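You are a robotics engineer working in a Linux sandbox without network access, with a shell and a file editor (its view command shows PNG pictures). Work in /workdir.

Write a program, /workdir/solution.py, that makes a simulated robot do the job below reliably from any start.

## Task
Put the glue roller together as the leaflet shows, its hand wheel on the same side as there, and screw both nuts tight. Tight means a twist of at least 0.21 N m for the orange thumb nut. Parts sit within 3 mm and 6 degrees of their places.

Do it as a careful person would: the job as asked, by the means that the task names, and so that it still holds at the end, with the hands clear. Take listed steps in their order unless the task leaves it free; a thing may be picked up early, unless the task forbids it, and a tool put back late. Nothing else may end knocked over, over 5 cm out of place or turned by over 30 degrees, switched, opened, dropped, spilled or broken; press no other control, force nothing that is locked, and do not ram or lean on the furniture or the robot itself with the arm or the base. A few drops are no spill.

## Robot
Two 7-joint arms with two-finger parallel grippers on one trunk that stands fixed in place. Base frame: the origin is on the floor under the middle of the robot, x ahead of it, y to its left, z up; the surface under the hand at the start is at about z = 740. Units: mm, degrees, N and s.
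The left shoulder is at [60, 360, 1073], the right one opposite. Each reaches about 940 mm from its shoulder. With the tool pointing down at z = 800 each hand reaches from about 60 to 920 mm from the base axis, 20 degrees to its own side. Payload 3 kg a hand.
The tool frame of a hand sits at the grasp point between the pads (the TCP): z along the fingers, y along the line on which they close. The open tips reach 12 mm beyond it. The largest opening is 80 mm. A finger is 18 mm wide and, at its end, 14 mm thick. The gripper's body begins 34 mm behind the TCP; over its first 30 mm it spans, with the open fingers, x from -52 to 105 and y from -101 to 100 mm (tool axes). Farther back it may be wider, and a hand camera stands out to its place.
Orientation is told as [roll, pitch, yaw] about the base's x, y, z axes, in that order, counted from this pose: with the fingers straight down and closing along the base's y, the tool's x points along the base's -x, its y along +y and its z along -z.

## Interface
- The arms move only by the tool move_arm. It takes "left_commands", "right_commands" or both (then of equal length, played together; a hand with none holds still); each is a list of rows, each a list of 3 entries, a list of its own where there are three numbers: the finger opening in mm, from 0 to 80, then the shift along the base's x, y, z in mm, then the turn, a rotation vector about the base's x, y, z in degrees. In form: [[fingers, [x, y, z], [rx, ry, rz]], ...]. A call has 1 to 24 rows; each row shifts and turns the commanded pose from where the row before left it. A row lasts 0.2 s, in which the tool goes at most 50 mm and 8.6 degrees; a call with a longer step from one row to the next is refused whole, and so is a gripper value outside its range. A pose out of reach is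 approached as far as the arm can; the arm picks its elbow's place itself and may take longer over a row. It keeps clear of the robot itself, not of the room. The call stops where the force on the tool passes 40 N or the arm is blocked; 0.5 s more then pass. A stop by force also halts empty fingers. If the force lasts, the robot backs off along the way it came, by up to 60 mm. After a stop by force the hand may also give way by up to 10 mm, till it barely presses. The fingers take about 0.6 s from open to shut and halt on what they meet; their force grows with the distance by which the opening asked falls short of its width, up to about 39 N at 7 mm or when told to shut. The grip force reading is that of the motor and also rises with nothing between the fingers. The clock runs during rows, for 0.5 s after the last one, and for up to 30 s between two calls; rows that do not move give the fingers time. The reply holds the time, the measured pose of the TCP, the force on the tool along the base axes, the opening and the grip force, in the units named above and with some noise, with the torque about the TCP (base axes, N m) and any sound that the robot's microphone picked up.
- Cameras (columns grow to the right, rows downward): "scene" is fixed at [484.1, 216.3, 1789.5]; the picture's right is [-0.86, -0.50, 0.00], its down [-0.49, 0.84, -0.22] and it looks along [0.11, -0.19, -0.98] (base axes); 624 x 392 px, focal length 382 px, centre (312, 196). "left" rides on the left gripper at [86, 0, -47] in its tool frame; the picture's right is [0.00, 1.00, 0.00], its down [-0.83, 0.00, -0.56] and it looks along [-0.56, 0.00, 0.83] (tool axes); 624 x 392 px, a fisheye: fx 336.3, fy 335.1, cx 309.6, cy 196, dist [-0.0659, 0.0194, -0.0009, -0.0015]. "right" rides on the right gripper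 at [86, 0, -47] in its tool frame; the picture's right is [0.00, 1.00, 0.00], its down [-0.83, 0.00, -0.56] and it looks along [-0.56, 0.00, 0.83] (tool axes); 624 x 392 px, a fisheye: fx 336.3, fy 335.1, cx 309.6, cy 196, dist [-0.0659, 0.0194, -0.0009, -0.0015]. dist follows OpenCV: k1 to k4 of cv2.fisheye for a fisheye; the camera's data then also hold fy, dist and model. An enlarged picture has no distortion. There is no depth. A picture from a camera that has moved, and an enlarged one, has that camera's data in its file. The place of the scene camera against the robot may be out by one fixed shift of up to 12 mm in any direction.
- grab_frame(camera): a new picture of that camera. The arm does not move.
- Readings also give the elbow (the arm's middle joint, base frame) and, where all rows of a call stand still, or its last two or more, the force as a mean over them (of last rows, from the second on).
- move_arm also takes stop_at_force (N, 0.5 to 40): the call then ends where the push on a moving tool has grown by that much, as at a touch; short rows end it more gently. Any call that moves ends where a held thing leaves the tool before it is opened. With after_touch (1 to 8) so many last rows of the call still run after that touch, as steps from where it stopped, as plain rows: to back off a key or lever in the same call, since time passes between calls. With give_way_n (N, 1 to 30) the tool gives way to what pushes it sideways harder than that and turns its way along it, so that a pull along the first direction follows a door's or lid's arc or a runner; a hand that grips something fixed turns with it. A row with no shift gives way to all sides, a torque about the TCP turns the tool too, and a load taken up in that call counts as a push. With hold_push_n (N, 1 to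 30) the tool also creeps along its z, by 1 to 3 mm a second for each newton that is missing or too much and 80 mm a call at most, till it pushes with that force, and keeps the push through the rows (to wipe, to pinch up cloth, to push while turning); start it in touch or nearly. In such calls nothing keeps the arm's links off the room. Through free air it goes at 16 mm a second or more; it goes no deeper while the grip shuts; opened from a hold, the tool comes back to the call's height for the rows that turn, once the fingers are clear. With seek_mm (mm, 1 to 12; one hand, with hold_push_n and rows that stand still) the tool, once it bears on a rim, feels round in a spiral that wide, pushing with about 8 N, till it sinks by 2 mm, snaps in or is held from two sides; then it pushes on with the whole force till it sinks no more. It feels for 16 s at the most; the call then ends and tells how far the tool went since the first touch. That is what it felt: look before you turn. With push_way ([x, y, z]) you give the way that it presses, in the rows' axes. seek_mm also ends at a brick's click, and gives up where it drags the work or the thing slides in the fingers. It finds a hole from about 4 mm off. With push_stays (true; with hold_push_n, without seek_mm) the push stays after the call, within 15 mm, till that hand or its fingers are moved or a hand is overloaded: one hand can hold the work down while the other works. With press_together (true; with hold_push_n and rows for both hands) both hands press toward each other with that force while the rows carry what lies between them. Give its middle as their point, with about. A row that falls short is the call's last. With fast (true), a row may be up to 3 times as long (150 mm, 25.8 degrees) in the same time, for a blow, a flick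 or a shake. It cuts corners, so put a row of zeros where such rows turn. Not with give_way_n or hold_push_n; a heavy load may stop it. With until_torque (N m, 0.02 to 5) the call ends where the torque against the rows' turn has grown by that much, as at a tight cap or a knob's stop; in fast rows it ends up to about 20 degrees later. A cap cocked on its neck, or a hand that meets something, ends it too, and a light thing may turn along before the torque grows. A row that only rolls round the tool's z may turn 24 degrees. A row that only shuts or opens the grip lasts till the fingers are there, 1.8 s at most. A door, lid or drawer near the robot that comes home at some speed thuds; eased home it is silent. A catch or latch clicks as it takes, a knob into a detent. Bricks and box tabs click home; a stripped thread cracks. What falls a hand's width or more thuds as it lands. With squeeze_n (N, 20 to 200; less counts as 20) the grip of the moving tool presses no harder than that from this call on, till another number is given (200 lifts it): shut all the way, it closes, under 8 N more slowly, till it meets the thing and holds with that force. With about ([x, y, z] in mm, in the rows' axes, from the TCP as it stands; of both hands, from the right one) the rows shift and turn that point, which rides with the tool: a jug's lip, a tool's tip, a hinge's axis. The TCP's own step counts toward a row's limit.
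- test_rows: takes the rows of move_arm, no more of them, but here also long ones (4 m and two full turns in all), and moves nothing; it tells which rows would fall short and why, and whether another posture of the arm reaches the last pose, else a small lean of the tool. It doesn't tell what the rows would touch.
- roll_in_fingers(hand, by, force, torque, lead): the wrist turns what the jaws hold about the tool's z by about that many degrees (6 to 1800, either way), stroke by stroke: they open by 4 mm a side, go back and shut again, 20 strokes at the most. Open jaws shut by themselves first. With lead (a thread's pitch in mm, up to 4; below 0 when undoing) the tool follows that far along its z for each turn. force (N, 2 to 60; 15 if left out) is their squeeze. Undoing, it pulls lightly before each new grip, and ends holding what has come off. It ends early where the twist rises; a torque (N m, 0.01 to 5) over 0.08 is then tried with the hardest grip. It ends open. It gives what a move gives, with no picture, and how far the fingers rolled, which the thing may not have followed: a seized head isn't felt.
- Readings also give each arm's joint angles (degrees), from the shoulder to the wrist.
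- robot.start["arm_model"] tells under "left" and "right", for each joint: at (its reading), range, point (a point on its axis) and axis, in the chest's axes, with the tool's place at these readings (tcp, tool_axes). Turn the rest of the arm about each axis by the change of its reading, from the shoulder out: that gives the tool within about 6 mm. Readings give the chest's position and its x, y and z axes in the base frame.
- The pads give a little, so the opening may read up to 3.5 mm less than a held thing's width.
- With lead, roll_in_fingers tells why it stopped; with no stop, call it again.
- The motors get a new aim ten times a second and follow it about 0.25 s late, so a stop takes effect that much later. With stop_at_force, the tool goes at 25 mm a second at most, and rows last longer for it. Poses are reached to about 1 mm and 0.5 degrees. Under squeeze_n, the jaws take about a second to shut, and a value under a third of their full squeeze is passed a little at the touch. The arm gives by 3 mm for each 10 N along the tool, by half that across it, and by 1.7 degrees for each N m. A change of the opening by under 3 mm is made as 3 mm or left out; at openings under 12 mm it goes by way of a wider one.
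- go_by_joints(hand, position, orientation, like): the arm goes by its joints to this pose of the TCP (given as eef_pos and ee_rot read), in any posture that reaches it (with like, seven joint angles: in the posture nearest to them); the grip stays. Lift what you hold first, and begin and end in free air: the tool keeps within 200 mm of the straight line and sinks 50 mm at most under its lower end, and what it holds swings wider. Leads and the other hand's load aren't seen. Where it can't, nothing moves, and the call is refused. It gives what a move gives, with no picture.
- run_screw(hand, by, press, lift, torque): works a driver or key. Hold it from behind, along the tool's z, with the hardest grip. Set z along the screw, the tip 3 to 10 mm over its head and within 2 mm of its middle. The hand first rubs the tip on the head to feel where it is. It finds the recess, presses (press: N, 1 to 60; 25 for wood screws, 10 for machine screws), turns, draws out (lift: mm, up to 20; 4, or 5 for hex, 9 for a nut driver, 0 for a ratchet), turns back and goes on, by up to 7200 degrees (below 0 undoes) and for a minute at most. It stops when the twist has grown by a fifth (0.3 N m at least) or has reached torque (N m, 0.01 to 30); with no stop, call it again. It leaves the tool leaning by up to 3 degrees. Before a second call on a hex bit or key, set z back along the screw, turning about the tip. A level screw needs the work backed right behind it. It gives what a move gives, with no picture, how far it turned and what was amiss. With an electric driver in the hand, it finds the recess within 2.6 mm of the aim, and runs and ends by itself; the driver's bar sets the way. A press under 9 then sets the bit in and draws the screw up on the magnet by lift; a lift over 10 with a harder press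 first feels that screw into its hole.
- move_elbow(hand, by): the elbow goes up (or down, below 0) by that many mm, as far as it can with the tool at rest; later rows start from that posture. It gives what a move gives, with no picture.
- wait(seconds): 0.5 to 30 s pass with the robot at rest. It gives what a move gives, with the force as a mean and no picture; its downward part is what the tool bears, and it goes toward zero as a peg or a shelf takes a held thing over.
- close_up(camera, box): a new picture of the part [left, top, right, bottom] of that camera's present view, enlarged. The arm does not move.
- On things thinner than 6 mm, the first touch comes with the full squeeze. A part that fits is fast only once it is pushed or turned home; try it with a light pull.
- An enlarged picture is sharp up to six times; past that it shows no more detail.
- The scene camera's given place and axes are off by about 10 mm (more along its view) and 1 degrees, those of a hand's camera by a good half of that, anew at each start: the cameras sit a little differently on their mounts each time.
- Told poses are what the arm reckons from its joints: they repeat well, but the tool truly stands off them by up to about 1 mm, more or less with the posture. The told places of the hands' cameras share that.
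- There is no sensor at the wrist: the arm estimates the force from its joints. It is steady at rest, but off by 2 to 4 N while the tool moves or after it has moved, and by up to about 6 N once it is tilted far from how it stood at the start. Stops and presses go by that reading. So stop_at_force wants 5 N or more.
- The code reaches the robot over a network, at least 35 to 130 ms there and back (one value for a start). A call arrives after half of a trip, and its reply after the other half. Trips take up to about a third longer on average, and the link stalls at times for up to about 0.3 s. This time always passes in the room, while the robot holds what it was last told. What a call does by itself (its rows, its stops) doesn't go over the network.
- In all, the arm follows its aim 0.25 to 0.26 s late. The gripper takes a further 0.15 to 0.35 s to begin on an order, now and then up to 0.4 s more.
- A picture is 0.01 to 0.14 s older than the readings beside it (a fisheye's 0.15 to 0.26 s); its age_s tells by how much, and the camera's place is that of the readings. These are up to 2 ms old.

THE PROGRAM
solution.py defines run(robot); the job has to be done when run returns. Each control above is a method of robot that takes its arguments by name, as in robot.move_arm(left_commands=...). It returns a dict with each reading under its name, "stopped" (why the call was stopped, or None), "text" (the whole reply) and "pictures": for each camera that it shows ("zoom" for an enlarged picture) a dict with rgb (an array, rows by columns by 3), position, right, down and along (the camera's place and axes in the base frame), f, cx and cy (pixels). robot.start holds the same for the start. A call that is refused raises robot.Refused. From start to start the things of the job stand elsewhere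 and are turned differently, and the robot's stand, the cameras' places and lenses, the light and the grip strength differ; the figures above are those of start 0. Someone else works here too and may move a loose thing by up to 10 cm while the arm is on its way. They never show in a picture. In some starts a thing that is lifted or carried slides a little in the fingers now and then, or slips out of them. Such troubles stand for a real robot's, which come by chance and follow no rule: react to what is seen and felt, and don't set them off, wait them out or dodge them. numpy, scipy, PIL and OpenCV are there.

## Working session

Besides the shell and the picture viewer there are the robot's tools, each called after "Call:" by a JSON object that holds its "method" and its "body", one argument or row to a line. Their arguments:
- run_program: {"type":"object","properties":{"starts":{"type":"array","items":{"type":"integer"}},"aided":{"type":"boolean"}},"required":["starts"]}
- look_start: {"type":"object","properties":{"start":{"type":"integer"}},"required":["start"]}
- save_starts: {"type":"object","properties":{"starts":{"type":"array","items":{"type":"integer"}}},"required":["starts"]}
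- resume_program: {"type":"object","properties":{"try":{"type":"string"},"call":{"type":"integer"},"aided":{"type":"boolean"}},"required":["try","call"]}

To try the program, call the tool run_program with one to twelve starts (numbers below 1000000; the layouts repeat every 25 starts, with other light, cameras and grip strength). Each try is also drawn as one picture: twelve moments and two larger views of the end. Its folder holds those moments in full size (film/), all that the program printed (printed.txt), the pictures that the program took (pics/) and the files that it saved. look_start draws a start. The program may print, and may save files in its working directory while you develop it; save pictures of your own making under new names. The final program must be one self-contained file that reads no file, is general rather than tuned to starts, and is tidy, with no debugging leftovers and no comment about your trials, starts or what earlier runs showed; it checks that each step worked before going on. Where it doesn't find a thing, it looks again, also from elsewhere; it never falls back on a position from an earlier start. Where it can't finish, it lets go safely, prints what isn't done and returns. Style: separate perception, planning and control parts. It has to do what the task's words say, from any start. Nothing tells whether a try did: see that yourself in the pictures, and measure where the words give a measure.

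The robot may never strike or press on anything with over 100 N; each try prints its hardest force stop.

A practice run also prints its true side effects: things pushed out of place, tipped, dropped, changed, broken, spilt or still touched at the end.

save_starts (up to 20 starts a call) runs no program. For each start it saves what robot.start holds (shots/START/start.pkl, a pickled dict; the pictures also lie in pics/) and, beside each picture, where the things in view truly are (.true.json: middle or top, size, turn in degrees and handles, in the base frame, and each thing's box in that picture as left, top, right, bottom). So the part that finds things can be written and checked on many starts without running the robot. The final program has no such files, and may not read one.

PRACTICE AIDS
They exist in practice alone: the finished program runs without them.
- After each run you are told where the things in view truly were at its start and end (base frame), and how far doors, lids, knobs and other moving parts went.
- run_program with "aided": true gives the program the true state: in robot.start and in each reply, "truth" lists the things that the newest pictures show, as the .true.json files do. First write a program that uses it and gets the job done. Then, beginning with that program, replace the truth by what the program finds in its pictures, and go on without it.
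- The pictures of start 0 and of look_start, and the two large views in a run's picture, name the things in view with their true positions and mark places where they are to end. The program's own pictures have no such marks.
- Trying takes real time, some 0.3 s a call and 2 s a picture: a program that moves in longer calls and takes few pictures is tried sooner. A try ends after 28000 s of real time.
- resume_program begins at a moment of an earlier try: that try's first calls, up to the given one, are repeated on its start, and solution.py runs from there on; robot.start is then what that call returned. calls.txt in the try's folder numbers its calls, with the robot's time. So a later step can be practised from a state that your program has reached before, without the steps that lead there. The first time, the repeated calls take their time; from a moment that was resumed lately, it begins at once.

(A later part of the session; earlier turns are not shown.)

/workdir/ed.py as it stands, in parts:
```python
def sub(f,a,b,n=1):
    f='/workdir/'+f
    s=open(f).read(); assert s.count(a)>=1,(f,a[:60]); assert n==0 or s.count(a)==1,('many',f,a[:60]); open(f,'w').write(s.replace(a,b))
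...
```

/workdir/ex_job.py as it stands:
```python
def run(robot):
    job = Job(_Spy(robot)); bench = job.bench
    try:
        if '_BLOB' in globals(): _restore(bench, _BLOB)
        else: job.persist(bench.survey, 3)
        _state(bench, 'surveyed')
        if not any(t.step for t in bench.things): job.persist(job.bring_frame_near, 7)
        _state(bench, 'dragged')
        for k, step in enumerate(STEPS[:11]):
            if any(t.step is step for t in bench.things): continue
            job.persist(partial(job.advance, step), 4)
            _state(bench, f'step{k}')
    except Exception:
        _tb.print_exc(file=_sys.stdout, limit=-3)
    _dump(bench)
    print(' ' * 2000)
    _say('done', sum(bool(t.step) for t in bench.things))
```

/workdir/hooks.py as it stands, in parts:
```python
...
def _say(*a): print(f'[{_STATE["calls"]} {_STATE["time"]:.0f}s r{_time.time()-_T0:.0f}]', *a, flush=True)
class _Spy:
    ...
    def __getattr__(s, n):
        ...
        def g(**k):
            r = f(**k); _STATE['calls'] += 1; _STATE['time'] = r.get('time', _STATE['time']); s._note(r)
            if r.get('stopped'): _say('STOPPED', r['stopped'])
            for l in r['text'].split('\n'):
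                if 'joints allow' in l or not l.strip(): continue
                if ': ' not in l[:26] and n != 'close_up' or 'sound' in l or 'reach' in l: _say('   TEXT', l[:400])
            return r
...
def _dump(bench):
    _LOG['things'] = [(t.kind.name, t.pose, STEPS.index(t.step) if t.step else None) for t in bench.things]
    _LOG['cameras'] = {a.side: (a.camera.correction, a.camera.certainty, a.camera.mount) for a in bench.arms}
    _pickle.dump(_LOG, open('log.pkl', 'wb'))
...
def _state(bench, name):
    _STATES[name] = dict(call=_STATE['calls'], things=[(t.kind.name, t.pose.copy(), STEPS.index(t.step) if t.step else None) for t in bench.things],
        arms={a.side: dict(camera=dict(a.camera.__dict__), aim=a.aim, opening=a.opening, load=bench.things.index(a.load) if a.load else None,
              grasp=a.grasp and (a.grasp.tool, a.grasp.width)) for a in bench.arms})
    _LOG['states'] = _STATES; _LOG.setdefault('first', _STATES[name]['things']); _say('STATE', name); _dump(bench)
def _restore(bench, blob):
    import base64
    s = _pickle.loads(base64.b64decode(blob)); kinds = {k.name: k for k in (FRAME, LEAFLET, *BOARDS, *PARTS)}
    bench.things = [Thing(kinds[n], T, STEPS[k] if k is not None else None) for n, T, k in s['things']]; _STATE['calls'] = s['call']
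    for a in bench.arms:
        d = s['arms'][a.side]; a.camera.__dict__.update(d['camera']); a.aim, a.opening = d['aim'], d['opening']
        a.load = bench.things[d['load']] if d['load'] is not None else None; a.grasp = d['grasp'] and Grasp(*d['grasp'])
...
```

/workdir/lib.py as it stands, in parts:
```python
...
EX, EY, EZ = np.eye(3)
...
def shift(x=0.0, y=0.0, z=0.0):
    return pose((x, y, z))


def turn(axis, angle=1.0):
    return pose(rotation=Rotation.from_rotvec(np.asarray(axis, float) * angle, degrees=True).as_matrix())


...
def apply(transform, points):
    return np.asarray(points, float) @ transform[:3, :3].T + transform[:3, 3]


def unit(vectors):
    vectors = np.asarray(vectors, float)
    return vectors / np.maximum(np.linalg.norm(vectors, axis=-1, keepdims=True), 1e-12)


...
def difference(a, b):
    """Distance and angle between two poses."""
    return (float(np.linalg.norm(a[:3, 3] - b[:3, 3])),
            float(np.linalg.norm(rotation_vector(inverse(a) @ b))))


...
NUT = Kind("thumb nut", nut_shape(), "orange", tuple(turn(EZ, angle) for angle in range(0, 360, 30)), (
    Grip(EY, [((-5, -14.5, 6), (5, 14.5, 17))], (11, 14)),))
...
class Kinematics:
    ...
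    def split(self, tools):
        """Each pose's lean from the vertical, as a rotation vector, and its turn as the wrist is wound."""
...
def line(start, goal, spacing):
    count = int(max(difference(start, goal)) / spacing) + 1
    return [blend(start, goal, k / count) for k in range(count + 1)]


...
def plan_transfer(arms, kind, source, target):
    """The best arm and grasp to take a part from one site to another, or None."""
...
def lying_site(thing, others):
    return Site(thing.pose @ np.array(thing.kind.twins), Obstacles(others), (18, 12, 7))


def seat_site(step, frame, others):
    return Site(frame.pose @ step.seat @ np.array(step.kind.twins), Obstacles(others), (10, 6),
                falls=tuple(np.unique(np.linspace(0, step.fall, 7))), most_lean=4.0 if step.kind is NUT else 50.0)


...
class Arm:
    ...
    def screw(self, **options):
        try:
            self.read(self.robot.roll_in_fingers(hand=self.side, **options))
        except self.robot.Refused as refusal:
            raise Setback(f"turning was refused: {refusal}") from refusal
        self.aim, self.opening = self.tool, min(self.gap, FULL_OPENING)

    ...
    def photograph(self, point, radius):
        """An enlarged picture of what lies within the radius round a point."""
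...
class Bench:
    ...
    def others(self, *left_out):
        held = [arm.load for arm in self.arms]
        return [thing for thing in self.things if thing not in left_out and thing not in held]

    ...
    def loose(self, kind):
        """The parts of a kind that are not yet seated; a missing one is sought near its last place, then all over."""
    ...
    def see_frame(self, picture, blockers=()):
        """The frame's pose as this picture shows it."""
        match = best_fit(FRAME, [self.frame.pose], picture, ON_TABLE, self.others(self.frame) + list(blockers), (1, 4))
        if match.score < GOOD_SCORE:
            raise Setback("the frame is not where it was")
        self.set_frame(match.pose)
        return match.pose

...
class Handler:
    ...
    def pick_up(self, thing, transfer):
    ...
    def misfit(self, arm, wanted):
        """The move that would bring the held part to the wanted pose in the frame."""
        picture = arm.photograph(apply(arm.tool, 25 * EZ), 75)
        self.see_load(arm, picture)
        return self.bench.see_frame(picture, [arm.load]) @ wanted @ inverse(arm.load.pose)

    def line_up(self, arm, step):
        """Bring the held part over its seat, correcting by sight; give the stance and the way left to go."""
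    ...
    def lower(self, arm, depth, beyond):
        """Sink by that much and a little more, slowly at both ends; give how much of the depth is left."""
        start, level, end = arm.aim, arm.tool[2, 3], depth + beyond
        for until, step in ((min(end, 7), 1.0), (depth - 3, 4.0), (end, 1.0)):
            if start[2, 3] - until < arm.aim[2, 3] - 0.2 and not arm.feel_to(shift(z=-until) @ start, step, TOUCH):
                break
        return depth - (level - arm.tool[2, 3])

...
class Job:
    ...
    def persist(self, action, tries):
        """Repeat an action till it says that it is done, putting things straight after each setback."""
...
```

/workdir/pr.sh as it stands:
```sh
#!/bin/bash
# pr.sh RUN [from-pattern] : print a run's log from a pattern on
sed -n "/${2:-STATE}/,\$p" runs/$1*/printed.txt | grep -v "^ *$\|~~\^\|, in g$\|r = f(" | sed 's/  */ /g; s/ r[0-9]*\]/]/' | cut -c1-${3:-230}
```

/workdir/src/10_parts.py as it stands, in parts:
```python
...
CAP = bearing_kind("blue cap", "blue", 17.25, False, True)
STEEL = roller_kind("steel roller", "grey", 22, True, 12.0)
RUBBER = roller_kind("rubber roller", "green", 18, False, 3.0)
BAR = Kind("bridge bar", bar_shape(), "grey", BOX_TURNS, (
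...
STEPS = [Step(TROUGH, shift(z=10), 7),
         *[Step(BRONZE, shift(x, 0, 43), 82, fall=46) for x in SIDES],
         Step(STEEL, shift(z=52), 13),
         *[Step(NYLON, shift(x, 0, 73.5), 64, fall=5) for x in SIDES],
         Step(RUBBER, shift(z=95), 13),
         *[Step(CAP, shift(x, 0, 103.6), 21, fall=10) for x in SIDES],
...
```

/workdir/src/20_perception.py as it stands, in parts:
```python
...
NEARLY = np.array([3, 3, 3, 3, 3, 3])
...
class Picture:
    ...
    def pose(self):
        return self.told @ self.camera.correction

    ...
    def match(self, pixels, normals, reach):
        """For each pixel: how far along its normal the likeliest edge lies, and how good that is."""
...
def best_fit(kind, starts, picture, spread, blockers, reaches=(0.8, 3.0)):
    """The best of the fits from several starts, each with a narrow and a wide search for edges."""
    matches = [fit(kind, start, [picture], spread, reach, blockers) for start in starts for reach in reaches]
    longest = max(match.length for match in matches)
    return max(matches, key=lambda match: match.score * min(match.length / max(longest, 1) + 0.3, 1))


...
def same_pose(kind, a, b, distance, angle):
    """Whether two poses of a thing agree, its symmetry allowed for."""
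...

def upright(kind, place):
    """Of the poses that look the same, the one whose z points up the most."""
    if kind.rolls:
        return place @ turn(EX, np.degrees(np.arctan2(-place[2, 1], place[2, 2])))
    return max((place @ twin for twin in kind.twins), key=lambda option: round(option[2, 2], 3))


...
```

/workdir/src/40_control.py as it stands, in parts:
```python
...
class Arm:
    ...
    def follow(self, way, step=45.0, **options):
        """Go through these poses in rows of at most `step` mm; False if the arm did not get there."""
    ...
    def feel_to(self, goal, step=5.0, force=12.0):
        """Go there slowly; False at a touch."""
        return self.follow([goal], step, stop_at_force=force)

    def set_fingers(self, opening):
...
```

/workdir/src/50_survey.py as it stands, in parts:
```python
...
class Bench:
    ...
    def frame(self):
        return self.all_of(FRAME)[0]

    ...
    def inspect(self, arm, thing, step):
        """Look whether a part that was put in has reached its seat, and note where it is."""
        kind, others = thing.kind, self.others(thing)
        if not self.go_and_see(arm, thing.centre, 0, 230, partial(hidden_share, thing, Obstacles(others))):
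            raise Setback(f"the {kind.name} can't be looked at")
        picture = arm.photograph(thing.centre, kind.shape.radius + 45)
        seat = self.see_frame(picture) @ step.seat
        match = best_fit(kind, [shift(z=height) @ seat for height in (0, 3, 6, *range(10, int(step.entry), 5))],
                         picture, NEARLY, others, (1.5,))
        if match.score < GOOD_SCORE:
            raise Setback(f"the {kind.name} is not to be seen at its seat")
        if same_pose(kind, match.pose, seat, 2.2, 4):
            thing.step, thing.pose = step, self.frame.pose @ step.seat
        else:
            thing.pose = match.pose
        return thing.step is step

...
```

```bash
cd /workdir && ./pr.sh 018 | grep -v "best frame" | sed 's/tint [0-9.]* //' | cut -c1-170
```

```text
[106 0s] STATE surveyed
[106 0s] STATE dragged
[106 0s] take glue trough [619.1 349.6 762.9] left w58 tcp[-0.8 0. 20.1] lean 10 open 76 cost 0.5+0.6
[112 227s] best glue trough p[0] 0.73 seen 1.00 [620.3 350.2 748.3] [ -0.3 -0. -135.2] n1 moved [-1.3 0.5 0.3] [-0.3 -0. 0. ]
[116 233s] take -> gap 57.6 F[0. 0.3 0.9] M[-0.3 -0.2 -0.1] tcp[-1.1 0.4 20.4]
[120 237s] best glue trough p[1] 0.64 seen 1.00 [619.3 349.4 787.1] [ -0.1 -0.6 -135.2] n1 moved [ 0.7 -0.1 0.1] [ 0. -0.6 -0.2]
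[120 237s] pick_up -> gap 57.6 F[ 1.7 -0.4 0.1] M[-0.1 0. 0. ] tcp[-1.6 0.5 20.3] [ 0. -9.4 0.2] x[-0.7 -0.7 0. ]
[123 243s] best glue trough p[2] 0.63 seen 1.00 [690.2 1.4 896.3] [ 0.3 0.1 -61.8] n1 moved [-0.5 0.3 0.2] [ 0. 0.1 -0.1]
[123 243s] misfit -> [ 0.1 -0.2 -139.7] [-0.3 0.3 -0.1]
[128 252s] best glue trough p[3] 0.55 seen 0.81 [689.3 0.9 756.4] [ -0.1 -0.1 -62.6] n1 moved [-0.4 -0.4 0. ] [ 0.1 -0.1 -0.3]
[128 252s] best glue trough p[3] 0.64 seen 0.80 [689.8 1.2 755.9] [ -0.1 0.5 -62.3] n46 moved [-0. 0.6 -0.5] [-0.1 0.6 0.3]
[128 252s] misfit -> [0.4 0.6 1.3] [-0.4 -0.4 0.4]
[128 252s] line_up -> glue trough lean 9 fall 0.0 open 68 cost 0.9 depth 5.7
[130 257s] lower -> 5.7 left -0.3 F[ 0.8 -0.7 2.7]
[135 264s] best glue trough p[4] 0.85 seen 1.00 [690.3 0.6 750.9] [ -0.3 0.3 -62.6] n3 moved [0.5 0. 0.9] [-0.2 0.2 -0.7]
[135 264s] inspect -> glue trough True
[135 264s] STATE step0
[135 264s] take bronze bearing [ 685.3 -250.3 757. ] right w19 tcp[ 0. -6. 11.] lean 0 open 37 cost 1.0+0.5
[141 285s] best bronze bearing p[5] 0.82 seen 0.93 [ 684.8 -249.7 756.4] [ 0.6 -0. -60.3] n1 moved [-0.8 -0.2 -0.6] [ 0.6 -0. 0.1]
[145 290s] take -> gap 18.7 F[-0.1 1.4 -0.5] M[-0.3 -0. -0.1] tcp[-0.3 5.3 11.1]
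[149 294s] best bronze bearing p[6] 0.85 seen 1.00 [ 684.4 -249.1 796.3] [ 0.2 -0.1 -60.3] n1 moved [-0.4 -0.5 -0.4] [ 0.1 -0. 0.1]
[149 294s] pick_up -> gap 18.7 F[-0.2 1.7 -1.9] M[-0.3 0. -0.2] tcp[ 0.1 5.8 11.5] [ 0.2 -0.2 89.9] x[ 0.5 -0.9 0. ]
[153 303s] best bronze bearing p[7] 0.71 seen 0.95 [656.8 64.8 904.3] [ -0.9 -0.2 117.6] n1 moved [ 0.1 -0. 0. ] [-0.5 -0. -0.3]
[153 303s] misfit -> [ 1.7 -0.3 -39.9] [-0.6 0.5 0.9]
[157 307s] best bronze bearing p[8] 0.73 seen 0.95 [658.3 64.2 864.1] [ 1.1 0.1 118.7] n1 moved [-0. 0.2 -0.2] [ 1. -0. -0.2]
[157 307s] misfit -> [-0.3 -0.3 0.1] [ 0.7 -1. -0.3]
[157 307s] line_up -> bronze bearing lean 0 fall 38.3 open 29 cost 4.4 depth 43.6
[160 313s] lower -> 43.6 left -0.4 F[ 0.4 2.3 -1.5]
[165 321s] best bronze bearing p[9] 0.81 seen 0.81 [658.5 64.1 782.6] [ 0.5 0.4 -62. ] n18 moved [-0.5 -0.3 -0.1] [ 0.4 0.6 -0.3]
[165 321s] inspect -> bronze bearing True
[165 321s] STATE step1
[165 321s] take bronze bearing [ 567.5 -344.9 752.7] right w36 tcp[ 9. 0. 10.8] lean 8 open 54 cost 4.0+0.6
[170 334s] best bronze bearing p[10] 0.79 seen 0.99 [ 566.9 -344.1 751.1] [ -1.6 -30.4 13.5] n1 moved [-1.2 0.9 -1.1] [-1.4 1.3 0.4]
[174 340s] take -> gap 35.6 F[ 1.2 1. -0.9] M[-0.2 0.1 -0. ] tcp[ 8.1 -0.4 10.7]
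[178 344s] best bronze bearing p[11] 0.81 seen 1.00 [ 566.4 -344.6 791.8] [ -1.1 -31.5 12.6] n1 moved [-1.6 -0.3 -0.6] [-0. -0.9 -0.6]
[178 344s] pick_up -> gap 35.6 F[ 1.5 0.7 -1.2] M[-0.2 0.1 -0.2] tcp[ 9.9 -0. 11.1] [-0.2 40.9 0.6] x[0.8 0.2 0.5]
[178 344s] put_down bronze bearing
[183 359s] STOPPED stopped in row 2 (right hand): the force on the tool changed by as much as was asked; the commanded pose now lies on the row's line, as far along as th
[183 359s] TEXT stopped in row 2 (right hand): the force on the tool changed by as much as was asked; the commanded pose now lies on the row's line, as far along as the t
[183 359s] lower -> 15.0 left 5.1 F[-0.5 -1.1 -1.3]
[185 363s] put_down -> [ 703.4 -208. 813.9]
[188 367s] patches gold 714,-216 a791
[188 367s] patches 
[194 376s] search bronze bearing p[13, 14] 0.87 seen 0.86 [ 713.5 -214.7 756.2] [ -0.2 -0.2 121. ] 
[194 376s] take bronze bearing [ 713.5 -214.7 757. ] right w19 tcp[ 0. 6. 11.] lean 0 open 37 cost 1.0+0.4
[199 389s] best bronze bearing p[15] 0.87 seen 1.00 [ 712.8 -214.3 756.5] [ -0.6 0.1 121.2] n1 moved [ 0.8 0.4 -0.5] [-0.6 0.1 0.2]
[203 395s] take -> gap 18.7 F[ 0.9 2. -0.6] M[-0.2 0.1 0. ] tcp[-0.2 6.4 11.1]
[207 399s] best bronze bearing p[16] 0.80 seen 1.00 [ 713.1 -214. 796.3] [ -0.5 0.1 121.2] n1 moved [-0.3 0.3 -0.5] [-0.6 0. -0.1]
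[207 399s] pick_up -> gap 18.7 F[-0.1 0.7 -2. ] M[-0.2 -0. -0.1] tcp[ 0. 6. 11.7] [ 0.6 0.6 -89.9] x[-0.5 0.9 -0. ]
[210 403s] best bronze bearing p[17] 0.75 seen 1.00 [727.4 -63.8 904. ] [ -0.4 0.1 118.7] n1 moved [-0. -0.1 -0.1] [-0.2 0. -0.1]
[210 403s] misfit -> [ -1.1 0.6 -39.1] [-0.2 0.2 -0.4]
[214 407s] best bronze bearing p[18] 0.72 seen 1.00 [726.1 -62.6 864.5] [ 0.1 0.3 118.2] n1 moved [-0. 0. -0.] [ 0. 0. -0.1]
[214 407s] misfit -> [-0.1 -0.4 0. ] [ 0.2 -0. 0. ]
[214 407s] line_up -> bronze bearing lean 1 fall 38.3 open 29 cost 4.3 depth 43.6
[217 414s] lower -> 43.6 left -0.1 F[ 0.6 1. -1. ]
[222 422s] best bronze bearing p[19] 0.76 seen 0.81 [727. -63.3 782.1] [ 0.6 0.4 -62.3] n18 moved [ 0. 0.1 -0.4] [ 0.5 0.5 -0.5]
[222 422s] inspect -> bronze bearing True
[222 422s] STATE step2
[222 422s] take steel roller [804. 250.5 778.2] left w44 tcp[-0.6 0. 3.5] lean 10 open 62 cost 3.4+0.6
[228 440s] best steel roller p[20] 0.71 seen 1.00 [805.1 264.6 777.5] [ -0.2 -0. -93.9] n1 moved [-1.2 0.2 -0.6] [-0.2 0.2 -0.3]
[232 446s] take -> gap 43.6 F[ 1.3 -0.7 1.5] M[0.1 0. 0.1] tcp[-0.4 0.1 3.1]
[236 450s] best steel roller p[21] 0.60 seen 1.00 [804.4 264.5 817.6] [ -0. 0.4 -94. ] n1 moved [ 0.3 -0.2 -0.3] [-0. 0.3 0.2]
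[236 450s] pick_up -> gap 43.6 F[ 1.5 -0.7 -5.4] M[ 0.1 0.2 -0. ] tcp[-0.7 0.3 3.4] [ -0. -10.4 -0.2] x[-0.1 -1. -0. ]
[239 455s] best steel roller p[22] 0.55 seen 0.94 [693.4 0.3 919.9] [ -0.1 -0.2 -61.9] n1 moved [ 0.3 0.2 -0.1] [-0. 0.2 0.3]
[239 455s] best steel roller p[22] 0.54 seen 0.94 [693.4 0.2 919.9] [ -0.1 -0.1 -61.9] n46 moved [ 0.1 0. -0. ] [-0. 0. 0.]
[239 455s] misfit -> [ -3. 1. -115.4] [ 0.1 -0. 0.1]
[243 464s] best steel roller p[23] 0.71 seen 0.86 [690.1 1.4 804.9] [ -0.1 -0.5 -61.5] n1 moved [-0.3 -0. 0.3] [-0. -0.5 0.3]
[243 464s] misfit -> [ 0.3 0.3 -0.6] [ 0.5 0.2 -0.4]
[243 464s] line_up -> steel roller lean 10 fall 0.0 open 54 cost 2.3 depth 13.4
[246 470s] STOPPED stopped in row 7 (left hand): the force on the tool changed by as much as was asked; the commanded pose now lies on the row's line, as far along as the
[246 470s] TEXT stopped in row 7 (left hand): the force on the tool changed by as much as was asked; the commanded pose now lies on the row's line, as far along as the to
[246 470s] lower -> 13.4 left 0.1 F[ 0.6 0.4 -0.2]
[251 479s] best steel roller p[24] 0.67 seen 0.87 [690.8 1.1 790.7] [ 0.3 -0.2 -61.5] n4 moved [ 0.2 -0. -1.2] [ 0.1 -0.1 0.3]
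[251 479s] inspect -> steel roller True
[251 479s] STATE step3
[251 479s] take nylon bearing [ 779.7 -248.6 769.5] right w19 tcp[ 0. -6. 14.8] lean 0 open 37 cost 0.6+0.4
[258 499s] best nylon bearing p[25] 0.73 seen 1.00 [ 778.9 -247.5 769.5] [-0.4 -0.1 37.6] n1 moved [0. 1.4 0. ] [-0.4 -0.1 0.3]
[262 504s] take -> gap 18.9 F[ 0.2 -0.3 0. ] M[ 0. 0. -0.] tcp[-0.5 -5.7 15.1]
[266 508s] best nylon bearing p[26] 0.69 seen 1.00 [ 778.5 -247.7 808.5] [-0.4 -0.2 37.5] n1 moved [-0.4 0.3 -0.1] [-0.3 0.2 -0.3]
[266 508s] pick_up -> gap 18.9 F[ 0.1 0.4 -0.3] M[0. 0. 0.] tcp[-0.1 -6. 15.2] [ 0.5 0.2 -89.7] x[0.8 0.6 0. ]
[270 519s] best nylon bearing p[27] 0.76 seen 1.00 [657.6 65.3 917. ] [ -0.1 0.1 -61.9] n1 moved [ 0. 0.1 -0. ] [-0. 0.1 -0.1]
[270 519s] misfit -> [ 1. -0.8 -40.3] [-0.1 -0.2 0.3]
[274 524s] best nylon bearing p[28] 0.79 seen 0.99 [658.8 64.8 876.8] [ -0.1 0.1 -61.6] n1 moved [-0.1 -0. -0.1] [ 0. 0.1 -0.2]
[274 524s] misfit -> [-0.2 -0.5 0.1] [-0. -0.2 -0. ]
[278 527s] best nylon bearing p[29] 0.78 seen 0.99 [657.9 64. 876.8] [ 0.2 -0.3 -61.5] n1 moved [-0. -0. -0.] [ 0. 0.1 -0.2]
[278 527s] misfit -> [0.4 0.3 0.1] [ 0.3 0.2 -0.1]
[278 527s] line_up -> nylon bearing lean 1 fall 0.8 open 29 cost 1.3 depth 63.0
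[281 534s] lower -> 63.0 left -0.5 F[ 0.9 0.1 -0.5]
[286 541s] best nylon bearing p[30] 0.83 seen 0.73 [659.7 63.7 813.5] [ 0.2 -0.1 -61.7] n14 moved [0.6 0.3 1.4] [ 0.1 -0. -0. ]
[286 541s] inspect -> nylon bearing True
[286 541s] STATE step4
[286 541s] take nylon bearing [859.1 -61.8 761.5] right w36 tcp[-5.5 0. 15.2] lean 20 open 54 cost 2.7+2.4
[291 554s] best nylon bearing p[31] 0.74 seen 1.00 [858.5 -61.7 761.6] [-0.3 -0.6 43. ] n1 moved [-0.4 0.4 0.1] [-0.3 -0.6 -0.1]
[295 561s] take -> gap 35.6 F[0.5 0.5 0.9] M[-0.1 0.1 0.1] tcp[-6.1 -0.2 15.2]
[299 565s] best nylon bearing p[32] 0.67 seen 1.00 [859.1 -61.9 801.2] [-0.2 0. 43.2] n1 moved [-0.3 -0.2 0.1] [-0.1 -0. 0. ]
[299 565s] pick_up -> gap 35.6 F[ 0.1 0.5 -1.4] M[-0. 0. -0.1] tcp[-5.8 0. 15.1] [ 0.1 -20.2 -0. ] x[ 0.7 0.7 -0. ]
[299 565s] put_down nylon bearing
[305 580s] lower -> 15.0 left -0.7 F[1. 0.9 2.3]
[307 583s] put_down -> [ 768.6 -246.3 822.4]
[310 586s] patches gold 932,-309 a787 | grey 772,-221 a676
[310 586s] patches 
[316 595s] search nylon bearing p[34, 35] 0.80 seen 0.94 [ 769.2 -240.8 769.2] [-0.1 0. 90. ] 
[316 595s] take nylon bearing [ 769.2 -240.8 769.5] right w19 tcp[ 0. 6. 19.8] lean 0 open 37 cost 0.7+0.4
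[321 604s] best nylon bearing p[36] 0.77 seen 0.99 [ 768.6 -240.2 769.4] [-0.3 -0.1 90.1] n1 moved [ 0.6 0.6 -0.1] [-0.3 -0.1 0.1]
[325 610s] take -> gap 18.7 F[1.3 0. 0.3] M[-0. 0.2 0. ] tcp[ 0.4 6.6 19.7]
[329 614s] best nylon bearing p[37] 0.83 seen 0.98 [ 768.4 -240.2 809.6] [-0.4 -0.4 90. ] n1 moved [ 0.4 0.6 -0.1] [-0.3 -0.4 -0.2]
[329 614s] pick_up -> gap 18.7 F[ 0.8 0.5 -0.4] M[-0. 0.1 -0.1] tcp[ 0. 5.9 19.9] [ 0. 0.7 -89.8] x[-0. 1. 0.]
[332 618s] best nylon bearing p[38] 0.73 seen 1.00 [727.9 -62.7 916.2] [ -0.3 0.1 117.9] n1 moved [ 0.1 -0.1 -0.1] [ 0.2 -0.2 -0.1]
[332 618s] misfit -> [ -1.7 -0.5 -38.9] [-0.1 0. 0.4]
[336 623s] best nylon bearing p[39] 0.72 seen 1.00 [726.4 -63.2 877.5] [ -0.2 0.1 118.4] n1 moved [0.1 0. 0. ] [-0. -0.2 -0.1]
[336 623s] misfit -> [-0.1 0.1 -0.1] [-0.1 0.1 -0.2]
[336 623s] line_up -> nylon bearing lean 1 fall 0.0 open 29 cost 1.2 depth 64.1
[339 631s] lower -> 64.1 left -0.2 F[ 0.3 -0.9 2.2]
[344 637s] best nylon bearing p[40] 0.69 seen 0.79 [727.2 -63.3 813.4] [ -0.2 -0.4 -61.9] n14 moved [ 0.6 0.3 -0. ] [-0.3 -0.3 -0.1]
[344 637s] inspect -> nylon bearing True
[344 637s] STATE step5
[344 637s] take rubber roller [717.6 269.2 772.2] left w36 tcp[0. 0. 3.5] lean 0 open 54 cost 0.8+0.4
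[350 653s] best rubber roller p[41] 0.74 seen 1.00 [717.2 270.6 771.5] [-0.7 0.4 86.2] n1 moved [ 1.4 0.5 -0.7] [-0.7 0.4 -0.3]
[354 660s] take -> gap 35.2 F[-0.1 -1. 1.3] M[-0. -0.3 -0.1] tcp[ 0.4 -0.3 3.2]
[358 664s] best rubber roller p[42] 0.70 seen 1.00 [716.8 271.6 812.5] [-0.9 0.2 86.1] n1 moved [ 0.7 -0. -0.1] [-0. -0.2 0.1]
[358 664s] pick_up -> gap 35.2 F[ 0. -1.7 -1.8] M[ 0.2 -0.1 -0.1] tcp[-0.3 -0.3 3.3] [ 0.1 -0. 179.9] x[ 0.1 1. -0. ]
[361 669s] best rubber roller p[43] 0.73 seen 0.95 [692.4 0.4 913.4] [ 0.1 -0.5 118.4] n1 moved [ 0.2 -0.3 0.1] [ 0. -0.3 0.2]
[361 669s] misfit -> [ -1.6 1.1 -65.5] [-0.4 -0.4 -0.2]
[365 674s] best rubber roller p[44] 0.69 seen 0.95 [691.3 1.4 847.9] [ -0.1 0. 118.4] n1 moved [ 0.1 -0. 0.1] [0. 0.1 0.2]
[365 674s] misfit -> [-0.5 0.1 0.2] [-0.1 0.1 -0.2]
[365 674s] line_up -> rubber roller lean 0 fall 0.0 open 46 cost 0.8 depth 12.8
[368 680s] STOPPED stopped in row 6 (left hand): the force on the tool changed by as much as was asked; the commanded pose now lies on the row's line, as far along as the
[368 680s] TEXT stopped in row 6 (left hand): the force on the tool changed by as much as was asked; the commanded pose now lies on the row's line, as far along as the to
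[368 680s] lower -> 12.8 left -0.1 F[ 0.5 -1.4 -0.2]
[373 687s] best rubber roller p[45] 0.76 seen 1.00 [691. 1. 835.6] [ -0.7 0.2 -61.6] n4 moved [ 0.3 -0.1 0.8] [-0.7 0.3 0.3]
[373 687s] inspect -> rubber roller True
[373 687s] STATE step6
[373 687s] take blue cap [ 879.3 -355.1 748.6] right w19 tcp[ 0. 8.4 13.4] lean 10 open 37 cost 1.3+1.3
[379 705s] best blue cap p[46] 0.81 seen 1.00 [ 879.2 -354.2 748.5] [ 0.4 0.5 -104.2] n1 moved [-0.8 -0.4 -0.1] [0.4 0.5 0.1]
[383 711s] take -> gap 18.3 F[-0.7 -0.8 0.2] M[ 0.1 0.1 -0. ] tcp[ 0. -8.1 13.2]
[387 715s] best blue cap p[47] 0.85 seen 0.86 [ 878.1 -353.7 789.1] [ 0.2 0.1 -104. ] n1 moved [ 0. -0.9 0.3] [ 0.1 -0.1 0.1]
[387 715s] pick_up -> gap 18.3 F[-1. 1.6 -0.1] M[-0.2 0. 0. ] tcp[ 0. -7.1 12.9] [ 7.8 -7.7 89.7] x[-0.2 -1. -0. ]
[390 722s] best blue cap p[48] 0.69 seen 0.86 [657.1 64.6 903.1] [ -0.2 -0. -62.1] n1 moved [ 0.1 0.4 -0.2] [-0.1 -0. 0. ]
[390 722s] misfit -> [ 1.2 -0.2 -39. ] [ 0.1 -0.3 0.4]
[394 726s] best blue cap p[49] 0.69 seen 0.87 [658.8 64.1 864.4] [ 0.7 -0.3 -61.6] n1 moved [-0. 0.2 -0. ] [ 0.3 -0. 0.1]
[394 726s] misfit -> [-0.4 0.2 0. ] [-0.1 0.7 -0.1]
[394 726s] line_up -> blue cap lean 10 fall 10.0 open 29 cost 2.8 depth 11.0
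[397 731s] lower -> 11.0 left -0.2 F[0. 1.5 0.4]
[402 737s] best blue cap p[50] 0.81 seen 0.78 [659. 64.5 842.7] [ 0.4 0.3 -61.3] n6 moved [-0. 0.4 -0.5] [0.4 0.4 0.4]
[402 737s] inspect -> blue cap True
[402 737s] STATE step7
[402 737s] take blue cap [ 859.2 -249.6 749.6] right w36 tcp[-14.3 0. -2.5] lean 10 open 54 cost 3.1+0.9
[407 750s] best blue cap p[51] 0.79 seen 1.00 [ 858.7 -248.6 749.5] [ 21.6 -89.8 162.1] n1 moved [-0.1 -1. -0.4] [ 0.2 0.2 -0.1]
[411 756s] take -> gap 35.2 F[0.3 1.9 0.1] M[-0.2 0.1 -0.1] tcp[14.6 -0.2 -3. ]
[415 760s] best blue cap p[52] 0.76 seen 0.89 [ 858.5 -248.7 789.5] [ 44.5 -89.8 139.2] n1 moved [ 0. -0.2 -0.6] [-0. 0.1 0.1]
[415 760s] pick_up -> gap 35.2 F[ 0.7 -0.3 0.4] M[ 0.1 0. -0. ] tcp[14.6 -0. -2.4] [137.8 -0.1 115.8] x[-0. 0. 1.]
[415 760s] put_down blue cap
[421 778s] lower -> 15.0 left 0.1 F[ 1.4 -0.2 1.3]
[423 781s] put_down -> [ 759.2 -241.5 810.1]
[427 790s] patches blue 759,-241 a786
[427 790s] patches 
[433 799s] search blue cap p[54, 55] 0.76 seen 0.85 [ 758.3 -241.2 757.1] [-174.1 -89.8 144. ] 
[433 799s] take blue cap [ 758.3 -241.2 757.6] right w36 tcp[-11.4 0. 3. ] lean 40 open 54 cost 3.1+2.7
[438 810s] best blue cap p[56] 0.68 seen 1.00 [ 758.2 -241.1 757.8] [ 17.8 -89.8 -47.8] n1 moved [0.2 0.1 0.2] [ 0.1 0.2 -0.1]
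[442 816s] take -> gap 35.4 F[ 0. -0.2 0.4] M[0.1 0.3 0.1] tcp[11.6 -0.2 3.4]
[446 820s] best blue cap p[57] 0.68 seen 0.88 [ 757.7 -241.3 797.1] [ 32.9 -89.9 -62.8] n1 moved [ 0.2 -0.3 0.5] [-0.1 0.1 0.1]
[446 820s] pick_up -> gap 35.4 F[-0.4 -0.4 0. ] M[0.1 0.1 0. ] tcp[11.3 0.1 2.9] [ 75.8 -0.2 163.2] x[ 0. -0. 1.]
[446 820s] put_down blue cap
[452 836s] lower -> 15.0 left -0.8 F[ 0.3 -0.2 1.5]
[454 839s] put_down -> [ 761.7 -249.2 806.3]
[457 844s] patches blue 760,-244 a672 | gold 921,-332 a204 | grey 920,-148 a1196
[457 844s] patches 
[463 853s] search blue cap p[59, 60] 0.87 seen 0.86 [ 759.9 -244. 756.3] [ -0. -0.1 120. ] 
[463 853s] take blue cap [ 759.9 -244. 756.6] right w19 tcp[ 0. -8.4 13.4] lean 10 open 37 cost 1.3+0.6
[468 864s] best blue cap p[61] 0.85 seen 0.88 [ 758.7 -243.9 756.4] [ -0.5 0.1 120.1] n1 moved [ 0.7 1.1 -0.3] [-0.5 0.1 0.1]
[472 870s] take -> gap 18.3 F[ 1.6 -0.5 0.7] M[ 0. 0.3 -0.1] tcp[-0.8 -7.9 13.5]
[476 873s] best blue cap p[62] 0.82 seen 0.87 [ 758.9 -244.2 795.9] [ 0.5 0.1 120.1] n1 moved [-0.8 0.1 -0.2] [0.5 0.1 0.1]
[476 873s] pick_up -> gap 18.3 F[ 0.8 -0.5 0.2] M[-0.1 0.1 -0.1] tcp[-0. -7.9 13.8] [ 7.5 7.4 -89.9] x[-0.5 0.9 -0. ]
[479 878s] best blue cap p[63] 0.77 seen 0.86 [727.9 -62.9 903.8] [ 0.2 -0.2 118.3] n1 moved [-0.1 0.1 0. ] [0.2 0.1 0.1]
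[479 878s] misfit -> [ -1.6 -0.1 -39.3] [-0.1 -0.6 -0. ]
[483 882s] best blue cap p[64] 0.74 seen 0.87 [726. -63.4 864.6] [ -1.7 0.2 118.3] n1 moved [-0. -0.1 -0.2] [-1.7 0.1 0.1]
[483 882s] misfit -> [ 0.1 0.1 -0.3] [-0.6 1.4 -0.1]
[483 882s] line_up -> blue cap lean 9 fall 10.0 open 29 cost 2.3 depth 11.3
[486 887s] lower -> 11.3 left -0.7 F[-0.8 0.5 0.4]
[491 894s] best blue cap p[65] 0.78 seen 0.75 [728.1 -62.4 841.1] [ 1. 2.2 -61.2] n6 moved [-0.1 1.4 -2.2] [0.9 2.3 0.4]
[491 894s] inspect -> blue cap False
Setback: there is no way to take the blue cap.
Traceback (most recent call last):
 File "solution.py", line 2275, in run
 job.persist(partial(job.advance, step), 4)
 File "solution.py", line 2091, in persist
 raise Setback("too many tries")
<run_path>.Setback: too many tries
[491 894s] done 8
```

```bash
cd /workdir && cat > tmp/e.py <<'E'
from ed import *
sub('src/40_control.py','''        """Go there slowly; False at a touch."""
        return self.follow([goal], step, stop_at_force=force)
''','''        """Go there slowly; False at a touch. The force is only estimated, so a stop counts if it comes twice."""
        return any(self.follow([goal], step, stop_at_force=force) for _ in range(2))
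''')
sub('src/50_survey.py','''        if same_pose(kind, match.pose, seat, 2.2, 4):
            thing.step, thing.pose = step, self.frame.pose @ step.seat
        else:
            thing.pose = match.pose
''','''        thing.pose = slid_over(kind, match.pose, seat, picture.eye)
        if same_pose(kind, thing.pose, seat, 2.2, 4):
            thing.step, thing.pose = step, self.frame.pose @ step.seat
''')
sub('src/20_perception.py','''def upright(kind, place):''','''def slid_over(kind, place, seat, eye):
    """One picture tells a small part's distance only roughly: slide it along the sight toward the seat's plumb line."""
    centre, doubt = apply(place, kind.shape.centre), 70 / kind.shape.radius
    sight, off = unit(centre - eye), centre - apply(seat, kind.shape.centre)
    return pose(sight * np.clip(-off[:2] @ sight[:2] / (sight[:2] @ sight[:2] + 0.03), -doubt, doubt)) @ place


def upright(kind, place):''')
sub('src/10_parts.py','True, 12.0)','True, 6.0)')
sub('src/10_parts.py','False, 3.0)','False, 2.0)')
sub('hooks.py',"a.aim, a.opening = d['aim'], d['opening']","a.aim, a.opening = (d['aim'], d['opening']) if d['aim'] is not None else (a.aim, a.opening)")
sub('hooks.py',"if r.get('stopped'): _say('STOPPED', r['stopped'])","if r.get('stopped'): _say('STOPPED', n, r['stopped'][:150].replace('the force on the tool changed by as much as was asked; the commanded pose now lies on the row', 'touch|').split('|')[0])")
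sub('hooks.py',"if 'joints allow' in l or not l.strip(): continue","if 'joints allow' in l or not l.strip() or l[:30] in (r.get('stopped') or ''): continue")
sub('ex_job.py',"' ' * 2000","' ' * 2600")
E
python3 tmp/e.py
cat > res.py <<'E'
"""res.py RUN STATE files...: build with that state embedded. STATE 'end:CALL[:k]' takes the last dump, with step k done"""
import sys,pickle,base64,glob,subprocess
d=sorted(glob.glob(f'/workdir/runs/{sys.argv[1]}*'))[-1];log=pickle.load(open(d+'/log.pkl','rb'))
if sys.argv[2].startswith('end'):
    from lib import *
    a=sys.argv[2].split(':');s=list(log['states'].values())[-1];s['call']=int(a[1]);T=s['things']=list(log['things'])
    for v in s['arms'].values(): v['aim']=None
    for k in map(int,a[2:]):
        seat=[t[1] for t in T if t[0]=='frame'][0]@STEPS[k].seat
        i=min((i for i,t in enumerate(T) if t[0]==STEPS[k].kind.name),key=lambda i:difference(T[i][1],seat)[0]);T[i]=(T[i][0],seat,k)
else: s=log['states'][sys.argv[2]]
open('/workdir/tmp/blob.py','w').write(f'_BLOB = {base64.b64encode(pickle.dumps(s))!r}\n')
subprocess.run(['python3','build.py','hooks.py','tmp/blob.py']+sys.argv[3:]);print(d,'call',s['call'])
E
python3 build.py lib; ./py res.py 018 end:491:8 ex_job.py; tail -3 runs/018*/calls.txt | cut -c1-200
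grep -o "^\[[0-9]* [0-9]*s r[0-9]*\] [a-z_]*" runs/018*/printed.txt | sed -n 1,45p | tr '\n' ' '
```

```text
/workdir/runs/018_start10 call 491
489 892.7 s move_arm
490 893.8 s wait
491 893.9 s close_up
[106 0s r19]  [106 0s r21]  [106 0s r22] take [112 227s r31]  [116 233s r34] take [120 237s r37]  [120 237s r37] pick_up [123 243s r44]  [123 243s r44]  [123 243s r44] misfit [128 252s r52]  [128 252s r53]  [128 252s r54]  [128 252s r54] misfit [128 252s r54] line_up [130 257s r57] lower [135 264s r62]  [135 264s r62]  [135 264s r62] inspect [135 264s r62]  [135 264s r65] take [141 285s r75]  [145 290s r78] take [149 294s r83]  [149 294s r83] pick_up [153 303s r92]  [153 303s r92]  [153 303s r92] misfit [157 307s r97]  [157 307s r97]  [157 307s r97] misfit [157 307s r97] line_up [160 313s r103] lower [165 321s r108]  [165 321s r109]  [165 321s r109] inspect [165 321s r109]  [165 321s r110] take [170 334s r117]  [174 340s r120] take [178 344s r125]  [178 344s r125] pick_up [178 344s r125] put_down [183 359s r138]  [183 359s r138]  
```

```bash
cd /workdir && cat > ex_nut.py <<'E'
def run(robot):
    job = Job(_Spy(robot)); bench = job.bench; handler = job.handler
    try:
        _restore(bench, _BLOB)
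        for k, step in enumerate(STEPS[:11]):
            if any(t.step is step for t in bench.things): continue
            job.persist(partial(job.advance, step), 6)
            _state(bench, f'step{k}')
        step = STEPS[11]
        plans = {thing: plan_transfer(bench.arms, step.kind, lying_site(thing, bench.others(thing)),
                                      seat_site(step, bench.frame, bench.others(thing))) for thing in bench.loose(NUT)}
        thing = min(plans, key=lambda thing: plans[thing].cost if plans[thing] else np.inf)
        arm = plans[thing].arm
        handler.pick_up(thing, plans[thing])
        stance, depth = handler.line_up(arm, step)
        _state(bench, 'lined')
        left = handler.lower(arm, depth, 0)
        handler.misfit(arm, step.seat)
        _state(bench, 'touch')
        for by in (360, 360, 1800, 1800):
            arm.screw(by=by, lead=1.0, torque=0.3); arm.load = None
            print(arm.report)
            picture = arm.photograph(apply(arm.tool, 15 * EZ), 50)
            seat = bench.see_frame(picture) @ step.seat
            best_fit(NUT, [shift(z=h) @ seat @ turn(EZ, a) for h in (0, 3, 6, 9) for a in (0, 10, 20)], picture, NEARLY, bench.others(thing), (1.5,))
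    except Exception:
        _tb.print_exc(file=_sys.stdout, limit=-3)
    _dump(bench)
    print(' ' * 2600)
E
./py res.py 018 end:491:8 ex_nut.py
```

```text
/workdir/runs/018_start10 call 491
```

Call:
{"method": "resume_program", "body": {
  "try": "018_start10",
  "call": 491
}}

```text
start 10: the program ran to its end; ended at 1263 s after 135 calls; force stops 0; side effects: none; picture: runs/019_start10/film.png
truly, at the start (base frame, mm): glue roller frame middle [746.0, -38.0, 804.0], turned -93.0 degrees; glue trough middle [621.0, 350.0, 763.0], turned -135.0 degrees; steel glue roller middle [805.0, 252.0, 778.0], turned -94.0 degrees; rubber pressure roller middle [718.0, 270.0, 772.0], turned -94.0 degrees; bronze bottom bearing middle [684.0, -249.0, 757.0], turned 119.0 degrees; tall nylon bearing middle [857.0, -61.0, 761.0], turned 43.0 degrees; blue cap bearing middle [857.0, -248.0, 750.0], turned 4.0 degrees; bridge bar middle [729.0, -322.0, 752.0], turned -123.0 degrees; bronze bottom bearing middle [566.0, -344.0, 753.0], turned -167.0 degrees; tall nylon bearing middle [778.0, -247.0, 769.0], turned -143.0 degrees; blue cap bearing middle [878.0, -353.0, 749.0], turned 76.0 degrees; bridge bar middle [713.0, -383.0, 752.0], turned -90.0 degrees; feed table middle [620.0, -228.0, 760.0], turned -90.0 degrees; orange thumb nut middle [620.0, -330.0, 756.0], turned -90.0 degrees; orange thumb nut middle [597.0, -423.0, 752.0], turned -16.0 degrees; roller board middle [715.0, 260.0, 761.0], turned -94.0 degrees
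truly, at the end (base frame, mm): glue roller frame middle [675.0, -7.0, 804.0], turned -62.0 degrees; glue trough middle [691.0, 0.0, 765.0], turned -62.0 degrees; steel glue roller middle [697.0, -11.0, 792.0], turned -61.0 degrees; rubber pressure roller middle [692.0, 0.0, 835.0], turned -61.0 degrees; bronze bottom bearing middle [656.0, 65.0, 783.0], turned -61.0 degrees; tall nylon bearing middle [726.0, -63.0, 813.0], turned 119.0 degrees; blue cap bearing middle [726.0, -63.0, 844.0], turned -61.0 degrees; bridge bar middle [657.0, 65.0, 857.0], turned 118.0 degrees; tall nylon bearing middle [657.0, 64.0, 813.0], turned 119.0 degrees; blue cap bearing middle [657.0, 64.0, 844.0], turned 119.0 degrees; bridge bar middle [726.0, -62.0, 857.0], turned -62.0 degrees; feed table middle [620.0, -228.0, 760.0], turned -90.0 degrees; orange thumb nut middle [675.0, 74.0, 869.0], turned -151.0 degrees; roller board middle [715.0, 260.0, 761.0], turned -94.0 degrees; glue roller leaflet middle [1004.0, 19.0, 873.0], turned -88.0 degrees; bearing board middle [708.0, -290.0, 744.0], turned -90.0 degrees
```

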